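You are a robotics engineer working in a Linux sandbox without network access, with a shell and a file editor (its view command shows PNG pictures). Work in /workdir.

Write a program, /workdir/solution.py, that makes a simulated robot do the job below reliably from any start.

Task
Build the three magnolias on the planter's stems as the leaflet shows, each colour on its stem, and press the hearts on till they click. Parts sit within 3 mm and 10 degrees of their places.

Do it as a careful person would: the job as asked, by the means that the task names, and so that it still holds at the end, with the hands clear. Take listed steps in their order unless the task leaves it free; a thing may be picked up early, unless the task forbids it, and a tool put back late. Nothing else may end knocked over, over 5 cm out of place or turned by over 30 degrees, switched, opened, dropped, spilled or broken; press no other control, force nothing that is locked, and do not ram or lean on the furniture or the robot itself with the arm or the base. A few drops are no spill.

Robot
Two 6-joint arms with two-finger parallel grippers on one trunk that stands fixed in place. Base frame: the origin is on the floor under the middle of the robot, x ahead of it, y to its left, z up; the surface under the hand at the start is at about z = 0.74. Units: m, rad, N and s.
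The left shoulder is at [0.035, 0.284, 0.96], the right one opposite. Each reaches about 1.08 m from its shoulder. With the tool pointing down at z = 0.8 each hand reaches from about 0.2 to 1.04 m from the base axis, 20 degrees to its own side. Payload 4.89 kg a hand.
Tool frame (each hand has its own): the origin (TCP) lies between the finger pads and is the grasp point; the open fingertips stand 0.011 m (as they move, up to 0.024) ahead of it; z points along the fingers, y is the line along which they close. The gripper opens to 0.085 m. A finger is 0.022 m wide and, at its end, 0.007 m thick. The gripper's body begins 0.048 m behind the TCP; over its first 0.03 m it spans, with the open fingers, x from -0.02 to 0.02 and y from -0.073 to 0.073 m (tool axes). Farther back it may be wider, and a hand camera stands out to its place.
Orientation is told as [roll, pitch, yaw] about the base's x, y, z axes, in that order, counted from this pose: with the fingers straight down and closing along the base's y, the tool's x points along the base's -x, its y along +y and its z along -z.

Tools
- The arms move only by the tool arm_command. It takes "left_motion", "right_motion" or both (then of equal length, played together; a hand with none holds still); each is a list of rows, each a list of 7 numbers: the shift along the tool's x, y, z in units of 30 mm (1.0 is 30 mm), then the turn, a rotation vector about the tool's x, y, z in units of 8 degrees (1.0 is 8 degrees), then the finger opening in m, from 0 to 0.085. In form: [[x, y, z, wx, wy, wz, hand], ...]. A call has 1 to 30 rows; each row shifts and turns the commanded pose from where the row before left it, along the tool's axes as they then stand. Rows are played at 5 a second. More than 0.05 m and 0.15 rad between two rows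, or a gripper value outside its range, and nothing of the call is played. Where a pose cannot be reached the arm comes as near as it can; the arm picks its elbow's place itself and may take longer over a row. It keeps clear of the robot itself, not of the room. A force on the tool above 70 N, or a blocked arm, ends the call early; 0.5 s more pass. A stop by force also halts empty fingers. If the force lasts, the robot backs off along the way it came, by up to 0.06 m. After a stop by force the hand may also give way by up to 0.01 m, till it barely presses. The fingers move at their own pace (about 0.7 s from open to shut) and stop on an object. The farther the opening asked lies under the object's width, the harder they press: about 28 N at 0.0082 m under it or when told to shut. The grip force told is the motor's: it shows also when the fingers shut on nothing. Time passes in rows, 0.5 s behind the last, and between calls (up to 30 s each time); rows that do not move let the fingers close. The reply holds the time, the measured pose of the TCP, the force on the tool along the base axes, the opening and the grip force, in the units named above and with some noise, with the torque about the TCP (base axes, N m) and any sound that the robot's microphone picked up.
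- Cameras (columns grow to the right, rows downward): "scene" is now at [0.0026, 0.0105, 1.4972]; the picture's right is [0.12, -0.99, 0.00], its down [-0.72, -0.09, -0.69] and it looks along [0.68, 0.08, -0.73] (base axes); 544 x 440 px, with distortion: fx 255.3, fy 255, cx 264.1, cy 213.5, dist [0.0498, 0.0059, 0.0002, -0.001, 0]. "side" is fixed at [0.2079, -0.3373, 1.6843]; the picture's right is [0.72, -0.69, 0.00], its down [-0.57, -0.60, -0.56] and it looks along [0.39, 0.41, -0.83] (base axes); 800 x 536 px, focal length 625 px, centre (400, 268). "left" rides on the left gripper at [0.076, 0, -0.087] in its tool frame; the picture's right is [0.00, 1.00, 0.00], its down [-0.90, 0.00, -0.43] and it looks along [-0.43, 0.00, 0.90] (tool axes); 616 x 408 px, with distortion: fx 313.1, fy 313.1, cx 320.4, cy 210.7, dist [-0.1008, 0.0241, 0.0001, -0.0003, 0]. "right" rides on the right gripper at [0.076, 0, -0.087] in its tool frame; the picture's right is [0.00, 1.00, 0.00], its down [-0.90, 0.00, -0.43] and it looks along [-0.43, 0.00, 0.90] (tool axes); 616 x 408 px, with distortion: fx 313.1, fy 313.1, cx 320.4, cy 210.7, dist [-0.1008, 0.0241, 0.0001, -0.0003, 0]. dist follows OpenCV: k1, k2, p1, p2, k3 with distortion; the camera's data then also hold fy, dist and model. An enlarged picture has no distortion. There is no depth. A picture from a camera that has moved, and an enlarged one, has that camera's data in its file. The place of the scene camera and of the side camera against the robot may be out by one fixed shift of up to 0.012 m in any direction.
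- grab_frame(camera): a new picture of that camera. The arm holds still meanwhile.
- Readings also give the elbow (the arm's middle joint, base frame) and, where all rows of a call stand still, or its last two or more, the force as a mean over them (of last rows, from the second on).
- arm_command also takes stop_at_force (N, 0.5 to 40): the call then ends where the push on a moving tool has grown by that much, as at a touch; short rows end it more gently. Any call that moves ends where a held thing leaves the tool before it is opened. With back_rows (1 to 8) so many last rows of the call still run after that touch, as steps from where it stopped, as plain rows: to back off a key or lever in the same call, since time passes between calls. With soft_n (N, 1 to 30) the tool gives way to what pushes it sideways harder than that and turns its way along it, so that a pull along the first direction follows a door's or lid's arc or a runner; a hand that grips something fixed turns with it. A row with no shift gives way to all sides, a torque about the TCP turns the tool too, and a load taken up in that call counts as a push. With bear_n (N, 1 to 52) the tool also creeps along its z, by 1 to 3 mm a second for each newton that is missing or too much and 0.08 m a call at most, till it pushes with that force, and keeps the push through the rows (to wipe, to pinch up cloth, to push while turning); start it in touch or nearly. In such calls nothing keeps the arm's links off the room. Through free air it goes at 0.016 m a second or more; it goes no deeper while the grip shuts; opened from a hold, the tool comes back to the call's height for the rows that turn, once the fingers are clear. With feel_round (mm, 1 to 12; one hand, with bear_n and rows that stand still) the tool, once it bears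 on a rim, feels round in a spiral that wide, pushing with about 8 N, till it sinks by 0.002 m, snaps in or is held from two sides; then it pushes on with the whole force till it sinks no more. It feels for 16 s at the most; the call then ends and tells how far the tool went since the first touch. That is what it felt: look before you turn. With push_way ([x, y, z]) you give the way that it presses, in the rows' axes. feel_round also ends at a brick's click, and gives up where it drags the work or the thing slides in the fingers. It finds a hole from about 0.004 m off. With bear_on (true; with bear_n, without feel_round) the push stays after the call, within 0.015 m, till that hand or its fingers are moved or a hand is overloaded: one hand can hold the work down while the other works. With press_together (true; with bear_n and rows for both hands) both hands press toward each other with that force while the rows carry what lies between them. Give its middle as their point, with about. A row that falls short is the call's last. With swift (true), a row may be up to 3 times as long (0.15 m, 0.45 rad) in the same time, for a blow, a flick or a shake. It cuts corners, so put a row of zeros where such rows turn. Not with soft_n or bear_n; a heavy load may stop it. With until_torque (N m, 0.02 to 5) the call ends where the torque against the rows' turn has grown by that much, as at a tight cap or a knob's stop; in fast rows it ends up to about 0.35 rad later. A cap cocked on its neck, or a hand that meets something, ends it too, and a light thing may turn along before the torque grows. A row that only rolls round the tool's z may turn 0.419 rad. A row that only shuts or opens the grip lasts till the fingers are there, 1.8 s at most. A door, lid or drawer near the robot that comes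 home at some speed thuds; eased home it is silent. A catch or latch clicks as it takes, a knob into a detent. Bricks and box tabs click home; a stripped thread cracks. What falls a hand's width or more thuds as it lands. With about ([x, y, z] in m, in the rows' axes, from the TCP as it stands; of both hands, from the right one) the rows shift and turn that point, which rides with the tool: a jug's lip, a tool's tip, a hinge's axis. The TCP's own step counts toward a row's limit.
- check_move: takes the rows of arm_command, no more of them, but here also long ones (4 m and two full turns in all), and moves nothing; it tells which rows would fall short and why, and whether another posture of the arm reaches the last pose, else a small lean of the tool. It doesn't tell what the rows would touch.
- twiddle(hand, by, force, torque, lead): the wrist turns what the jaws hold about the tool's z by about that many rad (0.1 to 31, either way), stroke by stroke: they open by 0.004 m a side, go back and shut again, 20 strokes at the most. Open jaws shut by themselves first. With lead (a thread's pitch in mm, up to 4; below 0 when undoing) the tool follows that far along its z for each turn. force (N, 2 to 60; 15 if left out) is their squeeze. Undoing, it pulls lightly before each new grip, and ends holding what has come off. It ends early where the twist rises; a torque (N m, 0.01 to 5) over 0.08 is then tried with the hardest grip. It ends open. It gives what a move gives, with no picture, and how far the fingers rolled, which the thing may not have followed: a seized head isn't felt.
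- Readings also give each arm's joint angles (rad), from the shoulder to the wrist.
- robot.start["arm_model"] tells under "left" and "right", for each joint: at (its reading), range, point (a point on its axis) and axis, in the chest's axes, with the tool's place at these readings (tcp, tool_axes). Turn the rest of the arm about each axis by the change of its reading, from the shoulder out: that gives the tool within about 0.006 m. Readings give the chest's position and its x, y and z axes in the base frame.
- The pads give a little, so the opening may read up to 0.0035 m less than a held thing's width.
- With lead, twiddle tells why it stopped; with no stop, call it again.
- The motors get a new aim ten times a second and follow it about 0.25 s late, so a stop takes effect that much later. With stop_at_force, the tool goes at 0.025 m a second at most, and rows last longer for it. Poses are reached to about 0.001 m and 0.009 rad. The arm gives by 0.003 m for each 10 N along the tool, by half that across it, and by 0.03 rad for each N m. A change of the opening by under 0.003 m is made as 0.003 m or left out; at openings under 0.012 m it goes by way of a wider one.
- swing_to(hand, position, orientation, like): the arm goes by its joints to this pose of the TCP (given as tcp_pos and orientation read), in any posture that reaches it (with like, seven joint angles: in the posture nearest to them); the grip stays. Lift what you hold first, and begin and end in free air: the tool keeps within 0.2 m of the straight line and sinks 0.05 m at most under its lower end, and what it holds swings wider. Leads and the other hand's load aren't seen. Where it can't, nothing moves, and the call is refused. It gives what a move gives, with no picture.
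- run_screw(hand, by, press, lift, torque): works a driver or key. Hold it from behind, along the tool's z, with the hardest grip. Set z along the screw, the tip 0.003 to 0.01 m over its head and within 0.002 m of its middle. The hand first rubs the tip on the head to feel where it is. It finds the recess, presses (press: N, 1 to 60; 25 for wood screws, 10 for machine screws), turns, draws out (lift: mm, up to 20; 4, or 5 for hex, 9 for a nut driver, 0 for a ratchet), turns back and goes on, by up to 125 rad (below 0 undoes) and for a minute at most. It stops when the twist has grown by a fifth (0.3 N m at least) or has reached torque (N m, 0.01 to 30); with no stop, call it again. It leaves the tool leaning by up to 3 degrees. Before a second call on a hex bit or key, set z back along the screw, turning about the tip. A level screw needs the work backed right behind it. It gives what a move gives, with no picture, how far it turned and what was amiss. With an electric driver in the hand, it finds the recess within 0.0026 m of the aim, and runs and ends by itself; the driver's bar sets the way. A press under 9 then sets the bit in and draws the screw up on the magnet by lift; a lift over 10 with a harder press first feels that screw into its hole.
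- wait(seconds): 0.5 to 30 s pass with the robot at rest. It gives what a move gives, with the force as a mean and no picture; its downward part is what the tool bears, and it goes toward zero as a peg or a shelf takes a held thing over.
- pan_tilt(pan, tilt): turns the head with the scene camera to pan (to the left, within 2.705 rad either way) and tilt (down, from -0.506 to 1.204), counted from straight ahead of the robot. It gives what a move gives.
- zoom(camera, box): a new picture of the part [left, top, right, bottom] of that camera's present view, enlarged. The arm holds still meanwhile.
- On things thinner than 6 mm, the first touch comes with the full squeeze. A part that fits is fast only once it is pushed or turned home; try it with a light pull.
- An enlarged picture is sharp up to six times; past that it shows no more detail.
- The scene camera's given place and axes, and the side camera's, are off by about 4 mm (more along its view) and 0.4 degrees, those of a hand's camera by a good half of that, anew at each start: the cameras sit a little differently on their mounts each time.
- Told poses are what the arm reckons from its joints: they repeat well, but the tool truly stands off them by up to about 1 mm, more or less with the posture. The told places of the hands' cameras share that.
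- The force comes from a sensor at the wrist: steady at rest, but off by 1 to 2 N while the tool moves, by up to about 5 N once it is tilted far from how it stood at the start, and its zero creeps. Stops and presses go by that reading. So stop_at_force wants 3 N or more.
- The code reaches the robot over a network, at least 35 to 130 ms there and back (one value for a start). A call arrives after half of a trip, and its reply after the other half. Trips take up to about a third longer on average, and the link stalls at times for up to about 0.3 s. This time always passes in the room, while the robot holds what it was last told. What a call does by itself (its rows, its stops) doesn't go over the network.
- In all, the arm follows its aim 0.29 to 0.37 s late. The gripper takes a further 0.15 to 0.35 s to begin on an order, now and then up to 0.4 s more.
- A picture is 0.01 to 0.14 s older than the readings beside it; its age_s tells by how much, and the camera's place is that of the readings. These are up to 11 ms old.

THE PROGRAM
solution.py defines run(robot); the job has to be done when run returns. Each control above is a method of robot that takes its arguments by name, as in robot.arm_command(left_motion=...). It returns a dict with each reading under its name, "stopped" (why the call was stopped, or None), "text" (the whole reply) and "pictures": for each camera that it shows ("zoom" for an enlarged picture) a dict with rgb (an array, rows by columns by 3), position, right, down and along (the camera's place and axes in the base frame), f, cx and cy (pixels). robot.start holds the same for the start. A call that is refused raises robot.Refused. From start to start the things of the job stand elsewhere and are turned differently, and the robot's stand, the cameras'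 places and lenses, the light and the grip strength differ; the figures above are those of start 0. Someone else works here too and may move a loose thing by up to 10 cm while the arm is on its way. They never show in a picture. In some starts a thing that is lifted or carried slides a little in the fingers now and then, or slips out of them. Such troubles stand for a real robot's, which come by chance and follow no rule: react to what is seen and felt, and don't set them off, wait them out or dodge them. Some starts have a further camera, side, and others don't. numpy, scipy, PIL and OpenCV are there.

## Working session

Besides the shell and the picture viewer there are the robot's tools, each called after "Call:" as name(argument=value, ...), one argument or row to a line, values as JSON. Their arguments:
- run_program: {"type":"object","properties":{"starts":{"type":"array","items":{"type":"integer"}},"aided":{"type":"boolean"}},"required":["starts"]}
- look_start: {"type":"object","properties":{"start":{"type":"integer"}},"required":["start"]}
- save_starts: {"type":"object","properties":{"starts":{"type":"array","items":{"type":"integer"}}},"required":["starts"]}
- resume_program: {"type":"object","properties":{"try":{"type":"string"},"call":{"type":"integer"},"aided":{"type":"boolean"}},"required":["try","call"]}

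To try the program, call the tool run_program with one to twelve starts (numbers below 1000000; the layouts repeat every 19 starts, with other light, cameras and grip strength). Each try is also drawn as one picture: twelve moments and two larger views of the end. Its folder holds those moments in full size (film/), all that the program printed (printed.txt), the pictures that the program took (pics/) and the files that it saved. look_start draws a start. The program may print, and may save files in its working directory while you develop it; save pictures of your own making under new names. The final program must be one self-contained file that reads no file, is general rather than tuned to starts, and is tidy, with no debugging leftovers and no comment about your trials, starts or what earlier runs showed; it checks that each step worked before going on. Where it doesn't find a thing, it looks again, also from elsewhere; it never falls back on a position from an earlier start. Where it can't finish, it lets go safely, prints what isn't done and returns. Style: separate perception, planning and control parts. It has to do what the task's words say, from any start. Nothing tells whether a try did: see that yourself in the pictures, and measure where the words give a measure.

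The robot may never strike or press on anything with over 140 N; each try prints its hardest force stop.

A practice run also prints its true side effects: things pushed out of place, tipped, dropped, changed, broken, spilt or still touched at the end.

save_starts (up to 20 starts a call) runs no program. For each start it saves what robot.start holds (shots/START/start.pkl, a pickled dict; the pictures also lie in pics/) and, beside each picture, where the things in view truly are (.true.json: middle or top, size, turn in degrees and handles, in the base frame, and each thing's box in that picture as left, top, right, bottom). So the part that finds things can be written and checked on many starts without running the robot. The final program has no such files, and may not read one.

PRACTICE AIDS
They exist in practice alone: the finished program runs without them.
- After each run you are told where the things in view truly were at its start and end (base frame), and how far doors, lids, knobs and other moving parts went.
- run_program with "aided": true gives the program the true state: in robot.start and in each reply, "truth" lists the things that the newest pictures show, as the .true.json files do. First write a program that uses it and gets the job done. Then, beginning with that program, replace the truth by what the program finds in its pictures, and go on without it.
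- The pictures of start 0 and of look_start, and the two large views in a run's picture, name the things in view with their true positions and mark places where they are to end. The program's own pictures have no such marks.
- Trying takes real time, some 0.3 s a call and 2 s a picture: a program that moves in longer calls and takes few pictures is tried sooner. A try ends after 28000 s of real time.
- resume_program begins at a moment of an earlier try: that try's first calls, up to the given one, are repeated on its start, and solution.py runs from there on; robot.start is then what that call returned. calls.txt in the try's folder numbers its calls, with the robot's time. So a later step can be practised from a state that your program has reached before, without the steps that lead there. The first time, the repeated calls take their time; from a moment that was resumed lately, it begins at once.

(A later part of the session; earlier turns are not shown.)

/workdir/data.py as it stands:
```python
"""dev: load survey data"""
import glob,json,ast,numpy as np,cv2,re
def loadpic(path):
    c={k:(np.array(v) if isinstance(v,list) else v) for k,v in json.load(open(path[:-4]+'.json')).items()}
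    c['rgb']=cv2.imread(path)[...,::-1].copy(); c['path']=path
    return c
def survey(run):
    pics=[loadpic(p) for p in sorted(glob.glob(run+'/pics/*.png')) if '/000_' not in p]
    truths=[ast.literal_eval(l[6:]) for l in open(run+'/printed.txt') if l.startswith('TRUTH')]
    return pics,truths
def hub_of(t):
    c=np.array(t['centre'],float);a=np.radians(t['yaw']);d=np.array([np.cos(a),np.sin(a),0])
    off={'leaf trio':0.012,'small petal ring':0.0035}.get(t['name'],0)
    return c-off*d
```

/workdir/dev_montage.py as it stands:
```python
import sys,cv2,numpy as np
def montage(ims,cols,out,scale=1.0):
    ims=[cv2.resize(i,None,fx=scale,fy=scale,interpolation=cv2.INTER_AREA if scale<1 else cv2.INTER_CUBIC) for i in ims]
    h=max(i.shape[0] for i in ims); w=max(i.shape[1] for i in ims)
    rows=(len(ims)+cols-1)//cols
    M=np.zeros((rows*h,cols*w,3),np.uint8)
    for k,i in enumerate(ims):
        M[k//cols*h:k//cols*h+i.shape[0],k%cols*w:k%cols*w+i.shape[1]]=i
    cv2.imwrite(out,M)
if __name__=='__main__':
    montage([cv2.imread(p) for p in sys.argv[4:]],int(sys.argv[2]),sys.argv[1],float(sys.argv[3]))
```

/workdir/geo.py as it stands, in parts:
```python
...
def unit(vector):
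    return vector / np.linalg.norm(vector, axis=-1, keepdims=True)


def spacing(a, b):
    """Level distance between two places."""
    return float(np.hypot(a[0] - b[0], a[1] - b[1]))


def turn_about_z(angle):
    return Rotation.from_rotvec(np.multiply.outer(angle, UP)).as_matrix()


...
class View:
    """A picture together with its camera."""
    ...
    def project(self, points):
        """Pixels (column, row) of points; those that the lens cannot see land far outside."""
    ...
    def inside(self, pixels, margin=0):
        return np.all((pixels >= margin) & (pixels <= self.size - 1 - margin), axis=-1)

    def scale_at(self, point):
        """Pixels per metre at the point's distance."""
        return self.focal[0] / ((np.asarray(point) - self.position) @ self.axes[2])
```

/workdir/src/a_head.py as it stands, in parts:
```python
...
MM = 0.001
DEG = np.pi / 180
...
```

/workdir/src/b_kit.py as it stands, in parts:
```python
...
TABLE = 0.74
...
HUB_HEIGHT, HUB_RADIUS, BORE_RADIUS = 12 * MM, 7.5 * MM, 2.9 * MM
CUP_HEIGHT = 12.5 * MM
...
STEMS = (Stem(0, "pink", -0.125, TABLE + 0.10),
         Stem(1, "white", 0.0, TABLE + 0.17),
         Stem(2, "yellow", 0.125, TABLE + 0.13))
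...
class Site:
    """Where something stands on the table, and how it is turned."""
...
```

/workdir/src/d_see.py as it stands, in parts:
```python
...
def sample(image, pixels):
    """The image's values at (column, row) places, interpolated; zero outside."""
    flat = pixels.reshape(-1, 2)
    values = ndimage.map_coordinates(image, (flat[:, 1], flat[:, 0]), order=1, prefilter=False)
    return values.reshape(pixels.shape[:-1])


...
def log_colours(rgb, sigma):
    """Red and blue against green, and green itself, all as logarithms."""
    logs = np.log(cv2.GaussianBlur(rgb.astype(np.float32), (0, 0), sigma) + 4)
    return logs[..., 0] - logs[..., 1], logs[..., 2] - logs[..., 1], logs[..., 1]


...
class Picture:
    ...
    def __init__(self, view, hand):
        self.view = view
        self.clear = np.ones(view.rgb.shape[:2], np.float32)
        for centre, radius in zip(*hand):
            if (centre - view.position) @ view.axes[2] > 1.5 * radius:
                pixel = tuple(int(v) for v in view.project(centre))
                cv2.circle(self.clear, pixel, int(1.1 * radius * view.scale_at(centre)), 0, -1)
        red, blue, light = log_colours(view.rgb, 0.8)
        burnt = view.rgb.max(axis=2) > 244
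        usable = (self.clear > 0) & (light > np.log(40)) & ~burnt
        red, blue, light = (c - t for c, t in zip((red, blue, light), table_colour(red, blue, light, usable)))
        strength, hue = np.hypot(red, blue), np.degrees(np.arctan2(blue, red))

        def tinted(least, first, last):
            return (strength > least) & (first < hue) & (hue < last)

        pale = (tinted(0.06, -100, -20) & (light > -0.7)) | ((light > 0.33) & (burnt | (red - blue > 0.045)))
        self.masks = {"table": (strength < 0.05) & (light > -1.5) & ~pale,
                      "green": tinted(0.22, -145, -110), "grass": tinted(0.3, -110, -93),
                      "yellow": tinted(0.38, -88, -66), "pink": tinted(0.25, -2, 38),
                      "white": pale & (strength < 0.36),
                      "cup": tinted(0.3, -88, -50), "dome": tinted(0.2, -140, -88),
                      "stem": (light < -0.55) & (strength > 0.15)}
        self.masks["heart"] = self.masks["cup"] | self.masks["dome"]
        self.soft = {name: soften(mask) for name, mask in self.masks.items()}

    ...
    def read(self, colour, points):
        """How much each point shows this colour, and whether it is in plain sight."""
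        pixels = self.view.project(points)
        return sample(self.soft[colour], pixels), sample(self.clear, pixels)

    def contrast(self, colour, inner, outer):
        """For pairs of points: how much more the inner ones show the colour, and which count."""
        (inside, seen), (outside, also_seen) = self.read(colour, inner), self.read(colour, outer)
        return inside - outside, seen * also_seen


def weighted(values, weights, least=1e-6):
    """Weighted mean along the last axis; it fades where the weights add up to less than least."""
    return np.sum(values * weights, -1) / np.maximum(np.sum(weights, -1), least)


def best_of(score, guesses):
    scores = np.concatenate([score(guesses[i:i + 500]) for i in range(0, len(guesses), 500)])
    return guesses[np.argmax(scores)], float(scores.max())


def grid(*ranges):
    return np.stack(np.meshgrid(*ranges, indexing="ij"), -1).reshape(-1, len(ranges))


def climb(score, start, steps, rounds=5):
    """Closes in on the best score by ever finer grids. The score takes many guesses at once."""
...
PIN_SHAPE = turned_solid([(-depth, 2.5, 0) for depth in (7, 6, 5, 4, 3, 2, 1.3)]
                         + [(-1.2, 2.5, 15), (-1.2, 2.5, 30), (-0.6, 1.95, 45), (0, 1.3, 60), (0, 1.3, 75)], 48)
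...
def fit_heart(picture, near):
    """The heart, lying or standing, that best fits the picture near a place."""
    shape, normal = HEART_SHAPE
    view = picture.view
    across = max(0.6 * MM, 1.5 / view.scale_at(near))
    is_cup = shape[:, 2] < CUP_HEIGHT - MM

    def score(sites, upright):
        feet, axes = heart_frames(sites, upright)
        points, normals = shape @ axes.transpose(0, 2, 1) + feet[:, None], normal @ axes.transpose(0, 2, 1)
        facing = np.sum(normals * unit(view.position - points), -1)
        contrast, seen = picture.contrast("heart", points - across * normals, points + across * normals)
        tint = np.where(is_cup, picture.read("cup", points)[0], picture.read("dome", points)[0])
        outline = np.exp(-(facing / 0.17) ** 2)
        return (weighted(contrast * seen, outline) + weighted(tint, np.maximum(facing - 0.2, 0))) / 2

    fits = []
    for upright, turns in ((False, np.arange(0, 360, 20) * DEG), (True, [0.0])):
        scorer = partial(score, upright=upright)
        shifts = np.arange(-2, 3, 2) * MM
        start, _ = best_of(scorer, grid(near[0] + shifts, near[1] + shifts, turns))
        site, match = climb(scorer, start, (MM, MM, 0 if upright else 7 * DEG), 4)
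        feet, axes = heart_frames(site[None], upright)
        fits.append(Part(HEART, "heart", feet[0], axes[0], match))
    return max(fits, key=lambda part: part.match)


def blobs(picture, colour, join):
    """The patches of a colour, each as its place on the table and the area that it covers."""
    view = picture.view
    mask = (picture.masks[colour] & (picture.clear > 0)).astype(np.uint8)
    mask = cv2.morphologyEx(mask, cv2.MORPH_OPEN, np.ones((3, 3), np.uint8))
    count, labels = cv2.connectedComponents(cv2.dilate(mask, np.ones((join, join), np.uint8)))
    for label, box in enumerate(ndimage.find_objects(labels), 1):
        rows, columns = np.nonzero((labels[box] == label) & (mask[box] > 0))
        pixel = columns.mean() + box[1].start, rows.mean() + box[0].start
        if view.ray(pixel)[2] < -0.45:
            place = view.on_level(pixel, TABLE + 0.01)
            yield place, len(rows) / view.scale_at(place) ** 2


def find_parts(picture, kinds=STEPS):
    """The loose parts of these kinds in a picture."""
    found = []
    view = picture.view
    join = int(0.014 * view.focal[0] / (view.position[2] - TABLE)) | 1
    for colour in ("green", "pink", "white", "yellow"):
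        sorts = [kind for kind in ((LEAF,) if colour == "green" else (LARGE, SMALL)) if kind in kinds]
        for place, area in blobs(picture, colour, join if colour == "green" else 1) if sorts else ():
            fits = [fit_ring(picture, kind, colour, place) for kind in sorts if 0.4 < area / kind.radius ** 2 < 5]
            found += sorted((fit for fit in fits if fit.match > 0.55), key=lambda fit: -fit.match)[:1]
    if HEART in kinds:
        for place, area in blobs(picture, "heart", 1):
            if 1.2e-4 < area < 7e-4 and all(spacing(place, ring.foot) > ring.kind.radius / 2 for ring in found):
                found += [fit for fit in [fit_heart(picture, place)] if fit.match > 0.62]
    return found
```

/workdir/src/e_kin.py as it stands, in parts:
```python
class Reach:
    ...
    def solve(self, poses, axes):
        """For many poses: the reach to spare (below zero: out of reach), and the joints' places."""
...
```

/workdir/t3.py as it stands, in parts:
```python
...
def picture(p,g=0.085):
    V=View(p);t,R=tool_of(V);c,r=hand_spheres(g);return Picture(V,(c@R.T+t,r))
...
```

View /workdir/v/a.png

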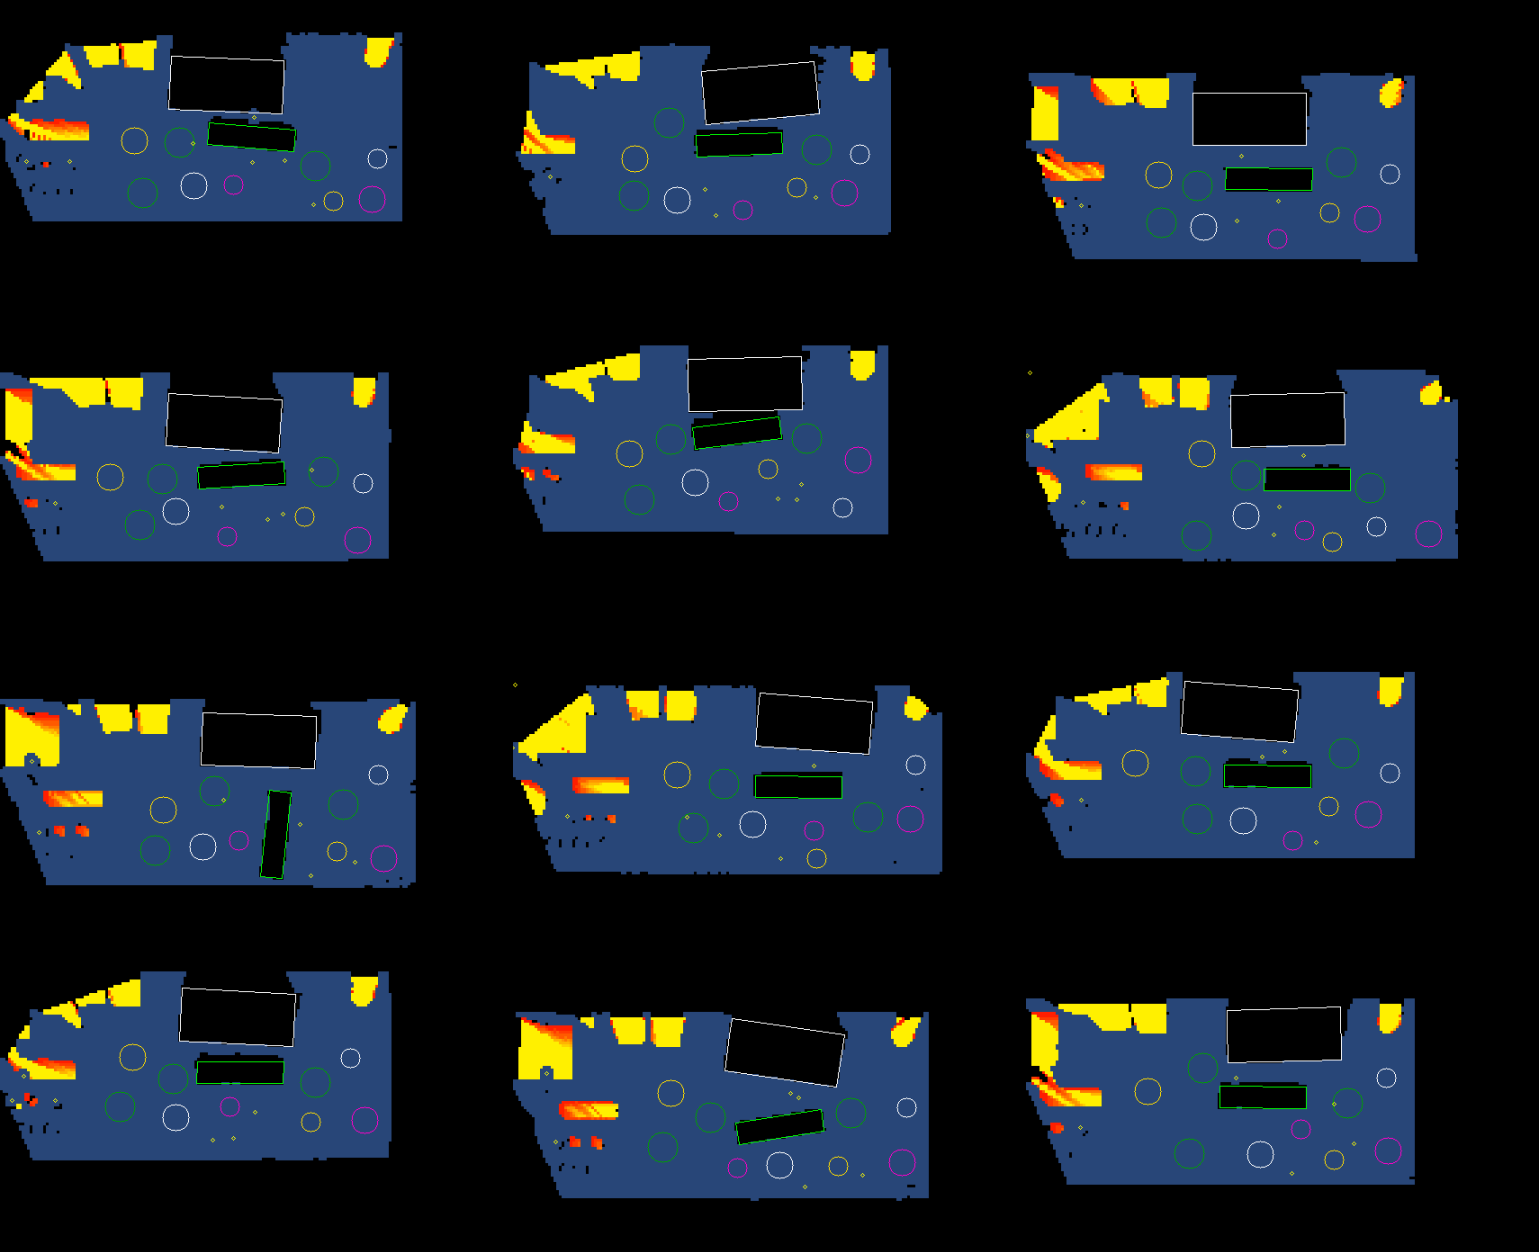

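```bash
cd /workdir; python - <<'E'
s=open('src/d_see.py').read()
s=s.replace('''    flat = pixels.reshape(-1, 2)
    values = ndimage.map_coordinates(image, (flat[:, 1], flat[:, 0]), order=1, prefilter=False)
    return values.reshape(pixels.shape[:-1])
''','''    places = np.clip(pixels, -9, 9999).astype(np.float32).reshape(-1, pixels.shape[-2], 2)
    return cv2.remap(image, places, None, cv2.INTER_LINEAR).reshape(pixels.shape[:-1] + image.shape[2:])
''')
s=s.replace('''        contrast, seen = picture.contrast("heart", points - across * normals, points + across * normals)
        tint = np.where(is_cup, picture.read("cup", points)[0], picture.read("dome", points)[0])
        outline = np.exp(-(facing / 0.17) ** 2)
        return (weighted(contrast * seen, outline) + weighted(tint, np.maximum(facing - 0.2, 0))) / 2
''','''        contrast, seen = picture.contrast("heart", points - across * normals, points + across * normals)
        outline = weighted(contrast * seen, np.exp(-(facing / 0.17) ** 2))
        cup, dome = (weighted(picture.read(colour, points)[0], np.maximum(facing - 0.05, 0) * where)
                     for colour, where in (("cup", is_cup), ("dome", is_dome)))
        return (2 * outline + dome + cup) / 4
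''')
s=s.replace('''    is_cup = shape[:, 2] < CUP_HEIGHT - MM
''','''    is_cup, is_dome = shape[:, 2] < CUP_HEIGHT - MM, shape[:, 2] > CUP_HEIGHT + MM
''')
s=s.replace("if view.ray(pixel)[2] < -0.45:","if view.ray(pixel)[2] < -0.6:")
s=s.replace('''            if 1.2e-4 < area < 7e-4 and all(spacing(place, ring.foot) > ring.kind.radius / 2 for ring in found):
                found += [fit for fit in [fit_heart(picture, place)] if fit.match > 0.62]''','''            if 1.2e-4 < area < 7e-4 and all(spacing(place, ring.foot) > ring.kind.radius / 2 for ring in found):
                found += [fit for fit in [fit_heart(picture, place)] if fit.match > 0.72]''')
s=s.replace('''                      "cup": tinted(0.3, -88, -50), "dome": tinted(0.2, -140, -88),
                      "stem": (light < -0.55) & (strength > 0.15)}''','''                      "cup": tinted(0.3, -88, -50), "dome": tinted(0.2, -140, -88)}''')
s=s.replace('''    return found
''','''    return found


def locate(view, points, normals, guess, within):
    """Slides a shape's edges level round a guess till they lie on edges in the picture.

    Returns the place and how strong those edges are.
    """
    def strength(shifts, image, across):
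        placed = points + np.c_[guess[:2] + shifts, np.full(len(shifts), guess[2])][:, None]
        inner, outer = view.project(placed - across * normals), view.project(placed + across * normals)
        step = np.linalg.norm(sample(image, inner) - sample(image, outer), axis=-1)
        return np.mean(np.log1p(step / 0.08) * (view.inside(inner) & view.inside(outer)), -1)

    def scorer(across):
        red, blue, light = log_colours(view.rgb, max(1.0, 0.6 * across * view.scale_at(guess)))
        return partial(strength, image=np.dstack([1.5 * red, 1.5 * blue, light]), across=across)

    shifts = np.arange(-within, within, 0.3 * MM)
    start, _ = best_of(scorer(0.3 * MM), grid(shifts, shifts))
    shift, edges = climb(scorer(0.15 * MM), start, (0.15 * MM, 0.15 * MM), 4)
    return guess + np.r_[shift, 0], edges


def locate_hub(view, guess, within):
    """The middle of the top of a ring's hub."""
    outward = turn_about_z(np.arange(40) * 9 * DEG)[:, :, 0]
    return locate(view, np.r_[outward * HUB_RADIUS, outward * BORE_RADIUS], np.r_[outward, outward], guess, within)


def locate_pin(view, guess, within):
    """The tip of a stem's pin, by its outline."""
    points, normals = PIN_SHAPE
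    outline = abs(np.sum(normals * unit(view.position - guess - points), 1)) < 0.1
    return locate(view, points[outline], normals[outline], guess, within)


def meeting_point(views, places):
    """Where the sight lines from the views through the places meet, and how far they miss it."""
    rays = [unit(place - view.position) for view, place in zip(views, places)]
    across = [np.eye(3) - np.outer(ray, ray) for ray in rays]
    point = np.linalg.solve(sum(across), sum(a @ place for a, place in zip(across, places)))
    return point, max(np.linalg.norm(a @ (place - point)) for a, place in zip(across, places))


def camera_error(views, places, tools):
    """How far a hand's camera sits off its told place, in the tool's frame, and the misfit left.

    The places are where one point of known height appears from several turns of the tool.
    """
    rows, values = [], []
    for view, place, axes in zip(views, places, tools):
        ray = unit(place - view.position)
        across = np.eye(3) - np.outer(ray, ray)
        rows.append(np.c_[across[:, :2], -across @ axes])
        values.append(across[:, :2] @ place[:2])
    rows, values = np.concatenate(rows), np.concatenate(values)
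    solution = np.linalg.lstsq(rows, values, rcond=None)[0]
    return solution[2:], abs(rows @ solution - values).max()
''')
open('src/d_see.py','w').write(s)
E
python t4.py | cut -c1-260
cat > t5.py <<'E'
from t3 import *
ims=[]
for f,g,fn in [('002_start0/pics/010_zoom',(0.596,-0.305,0.752),locate_hub),('002_start0/pics/014_zoom',(0.596,-0.305,0.752),locate_hub),('002_start0/pics/030_zoom',(0.731,-0.1227,0.752),locate_hub)]+[('003_start0/pics/%03d_zoom'%i,None,locate_pin) for i in (15,17,19,21,24)]:
    V=View(loadpic('runs/'+f+'.png'))
    if g is None:
        pl=Site(0.707,0.149,-88*DEG);g=min((pl.point((s.along,0,s.top-TABLE)) for s in STEMS),key=lambda p:np.linalg.norm(V.project(p)-V.size/2))
    t0=time.time();p,e=fn(V,np.array(g),8*MM);print(np.round(p,5),round(e,2),round(time.time()-t0,2))
    im=V.rgb[...,::-1].copy()
    if fn is locate_pin:
        pts,n=PIN_SHAPE;pts=pts[abs(np.sum(n*unit(V.position-p-pts),1))<0.1]
    else:
        o=turn_about_z(np.arange(40)*9*DEG)[:,:,0];pts=np.r_[o*HUB_RADIUS,o*BORE_RADIUS]
    c=V.project(p).astype(int);im=cv2.resize(im,None,fx=2,fy=2)
    for u in V.project(pts+p): cv2.circle(im,tuple(np.round(u*2+.5).astype(int)),1,(0,0,255),-1)
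    ims.append(im[max(0,2*c[1]-140):2*c[1]+140,2*c[0]-160:2*c[0]+160])
from dev_montage import montage
montage(ims,4,'v/a.png',1)
E
python t5.py
```

```text
20 planter [ 0.1 -1. ] 0.3 leaflet [  0.096   0.097 -92.25 ] n=12 t 0.3 0.2 6.3 [4.   1.13 2.5  0.86 0.89]
21 planter [ 0.1 -4.7] 0.4 leaflet [  0.095  -0.087 -84.75 ] n=12 t 0.3 0.2 4.2 [5.03 1.13 4.25 0.86 0.9 ]
22 planter [ 3.2 -3.7] -0.1 leaflet [ 1.25e-01  7.10e-02 -9.00e+01] n=12 t 0.3 0.2 4.0 [7.64 0.63 4.25 0.84 0.89]
23 planter [-0.3 -5.1] 0.5 leaflet [ 9.8000e-02  7.2000e-02 -9.3375e+01] n=12 t 0.3 0.2 4.0 [4.47 0.88 2.87 0.84 0.9 ]
24 planter [6.4 1.6] -0.5 leaflet [ 8.400e-02 -3.300e-02 -8.875e+01] n=12 t 0.2 0.1 4.6 [3.76 0.62 4.25 0.86 0.89]
25 planter [ 0.2 -2.7] 0.2 leaflet [ 1.2500e-01  6.7000e-02 -8.8625e+01] n=12 t 0.2 0.2 4.3 [5.4  0.75 4.   0.88 0.89]
26 planter [ 0.6 -1.7] -0.0 leaflet [ 2.5e-01  6.6e-02 -9.2e+01] n=12 t 0.2 0.2 4.3 [3.49 0.62 3.13 0.86 0.88]
27 planter [-1.8 -3.2] -0.3 leaflet [ 1.3700e-01 -5.0000e-02 -9.4375e+01] n=12 t 0.2 0.2 4.9 [4.86 0.88 7.62 0.69 0.89]
28 planter [ 4.2 -1.7] -0.7 leaflet [  0.14    0.111 -94.5  ] n=12 t 0.3 0.2 4.6 [3.48 0.88 3.75 0.77 0.9 ]
29 planter [ 2.8 -3.5] -0.1 leaflet [ 1.060e-01  1.900e-02 -9.325e+01] n=12 t 0.2 0.2 5.0 [3.76 0.75 2.88 0.87 0.89]
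30 planter [ 3.1 -3.3] 0.1 leaflet [ 1.7800e-01 -2.0000e-03 -9.8375e+01] n=12 t 0.2 0.1 3.6 [3.24 0.87 0.25 0.86 0.9 ]
31 planter [ 3. -1.] -0.1 leaflet [ 1.3300e-01 -8.1000e-02 -8.8375e+01] n=12 t 0.2 0.1 3.4 [4.66 1.   3.   0.84 0.88]
[ 0.59636 -0.30584  0.752  ] 1.95 0.05
[ 0.59659 -0.30567  0.752  ] 1.69 0.05
[ 0.7311  -0.12251  0.752  ] 1.72 0.05
[0.70674 0.14916 0.954  ] 2.6 0.04
[0.70687 0.14899 0.954  ] 2.55 0.04
[0.70689 0.14899 0.954  ] 2.53 0.04
[0.70607 0.14919 0.954  ] 2.08 0.07
[0.70721 0.14889 0.954  ] 2.34 0.04
```

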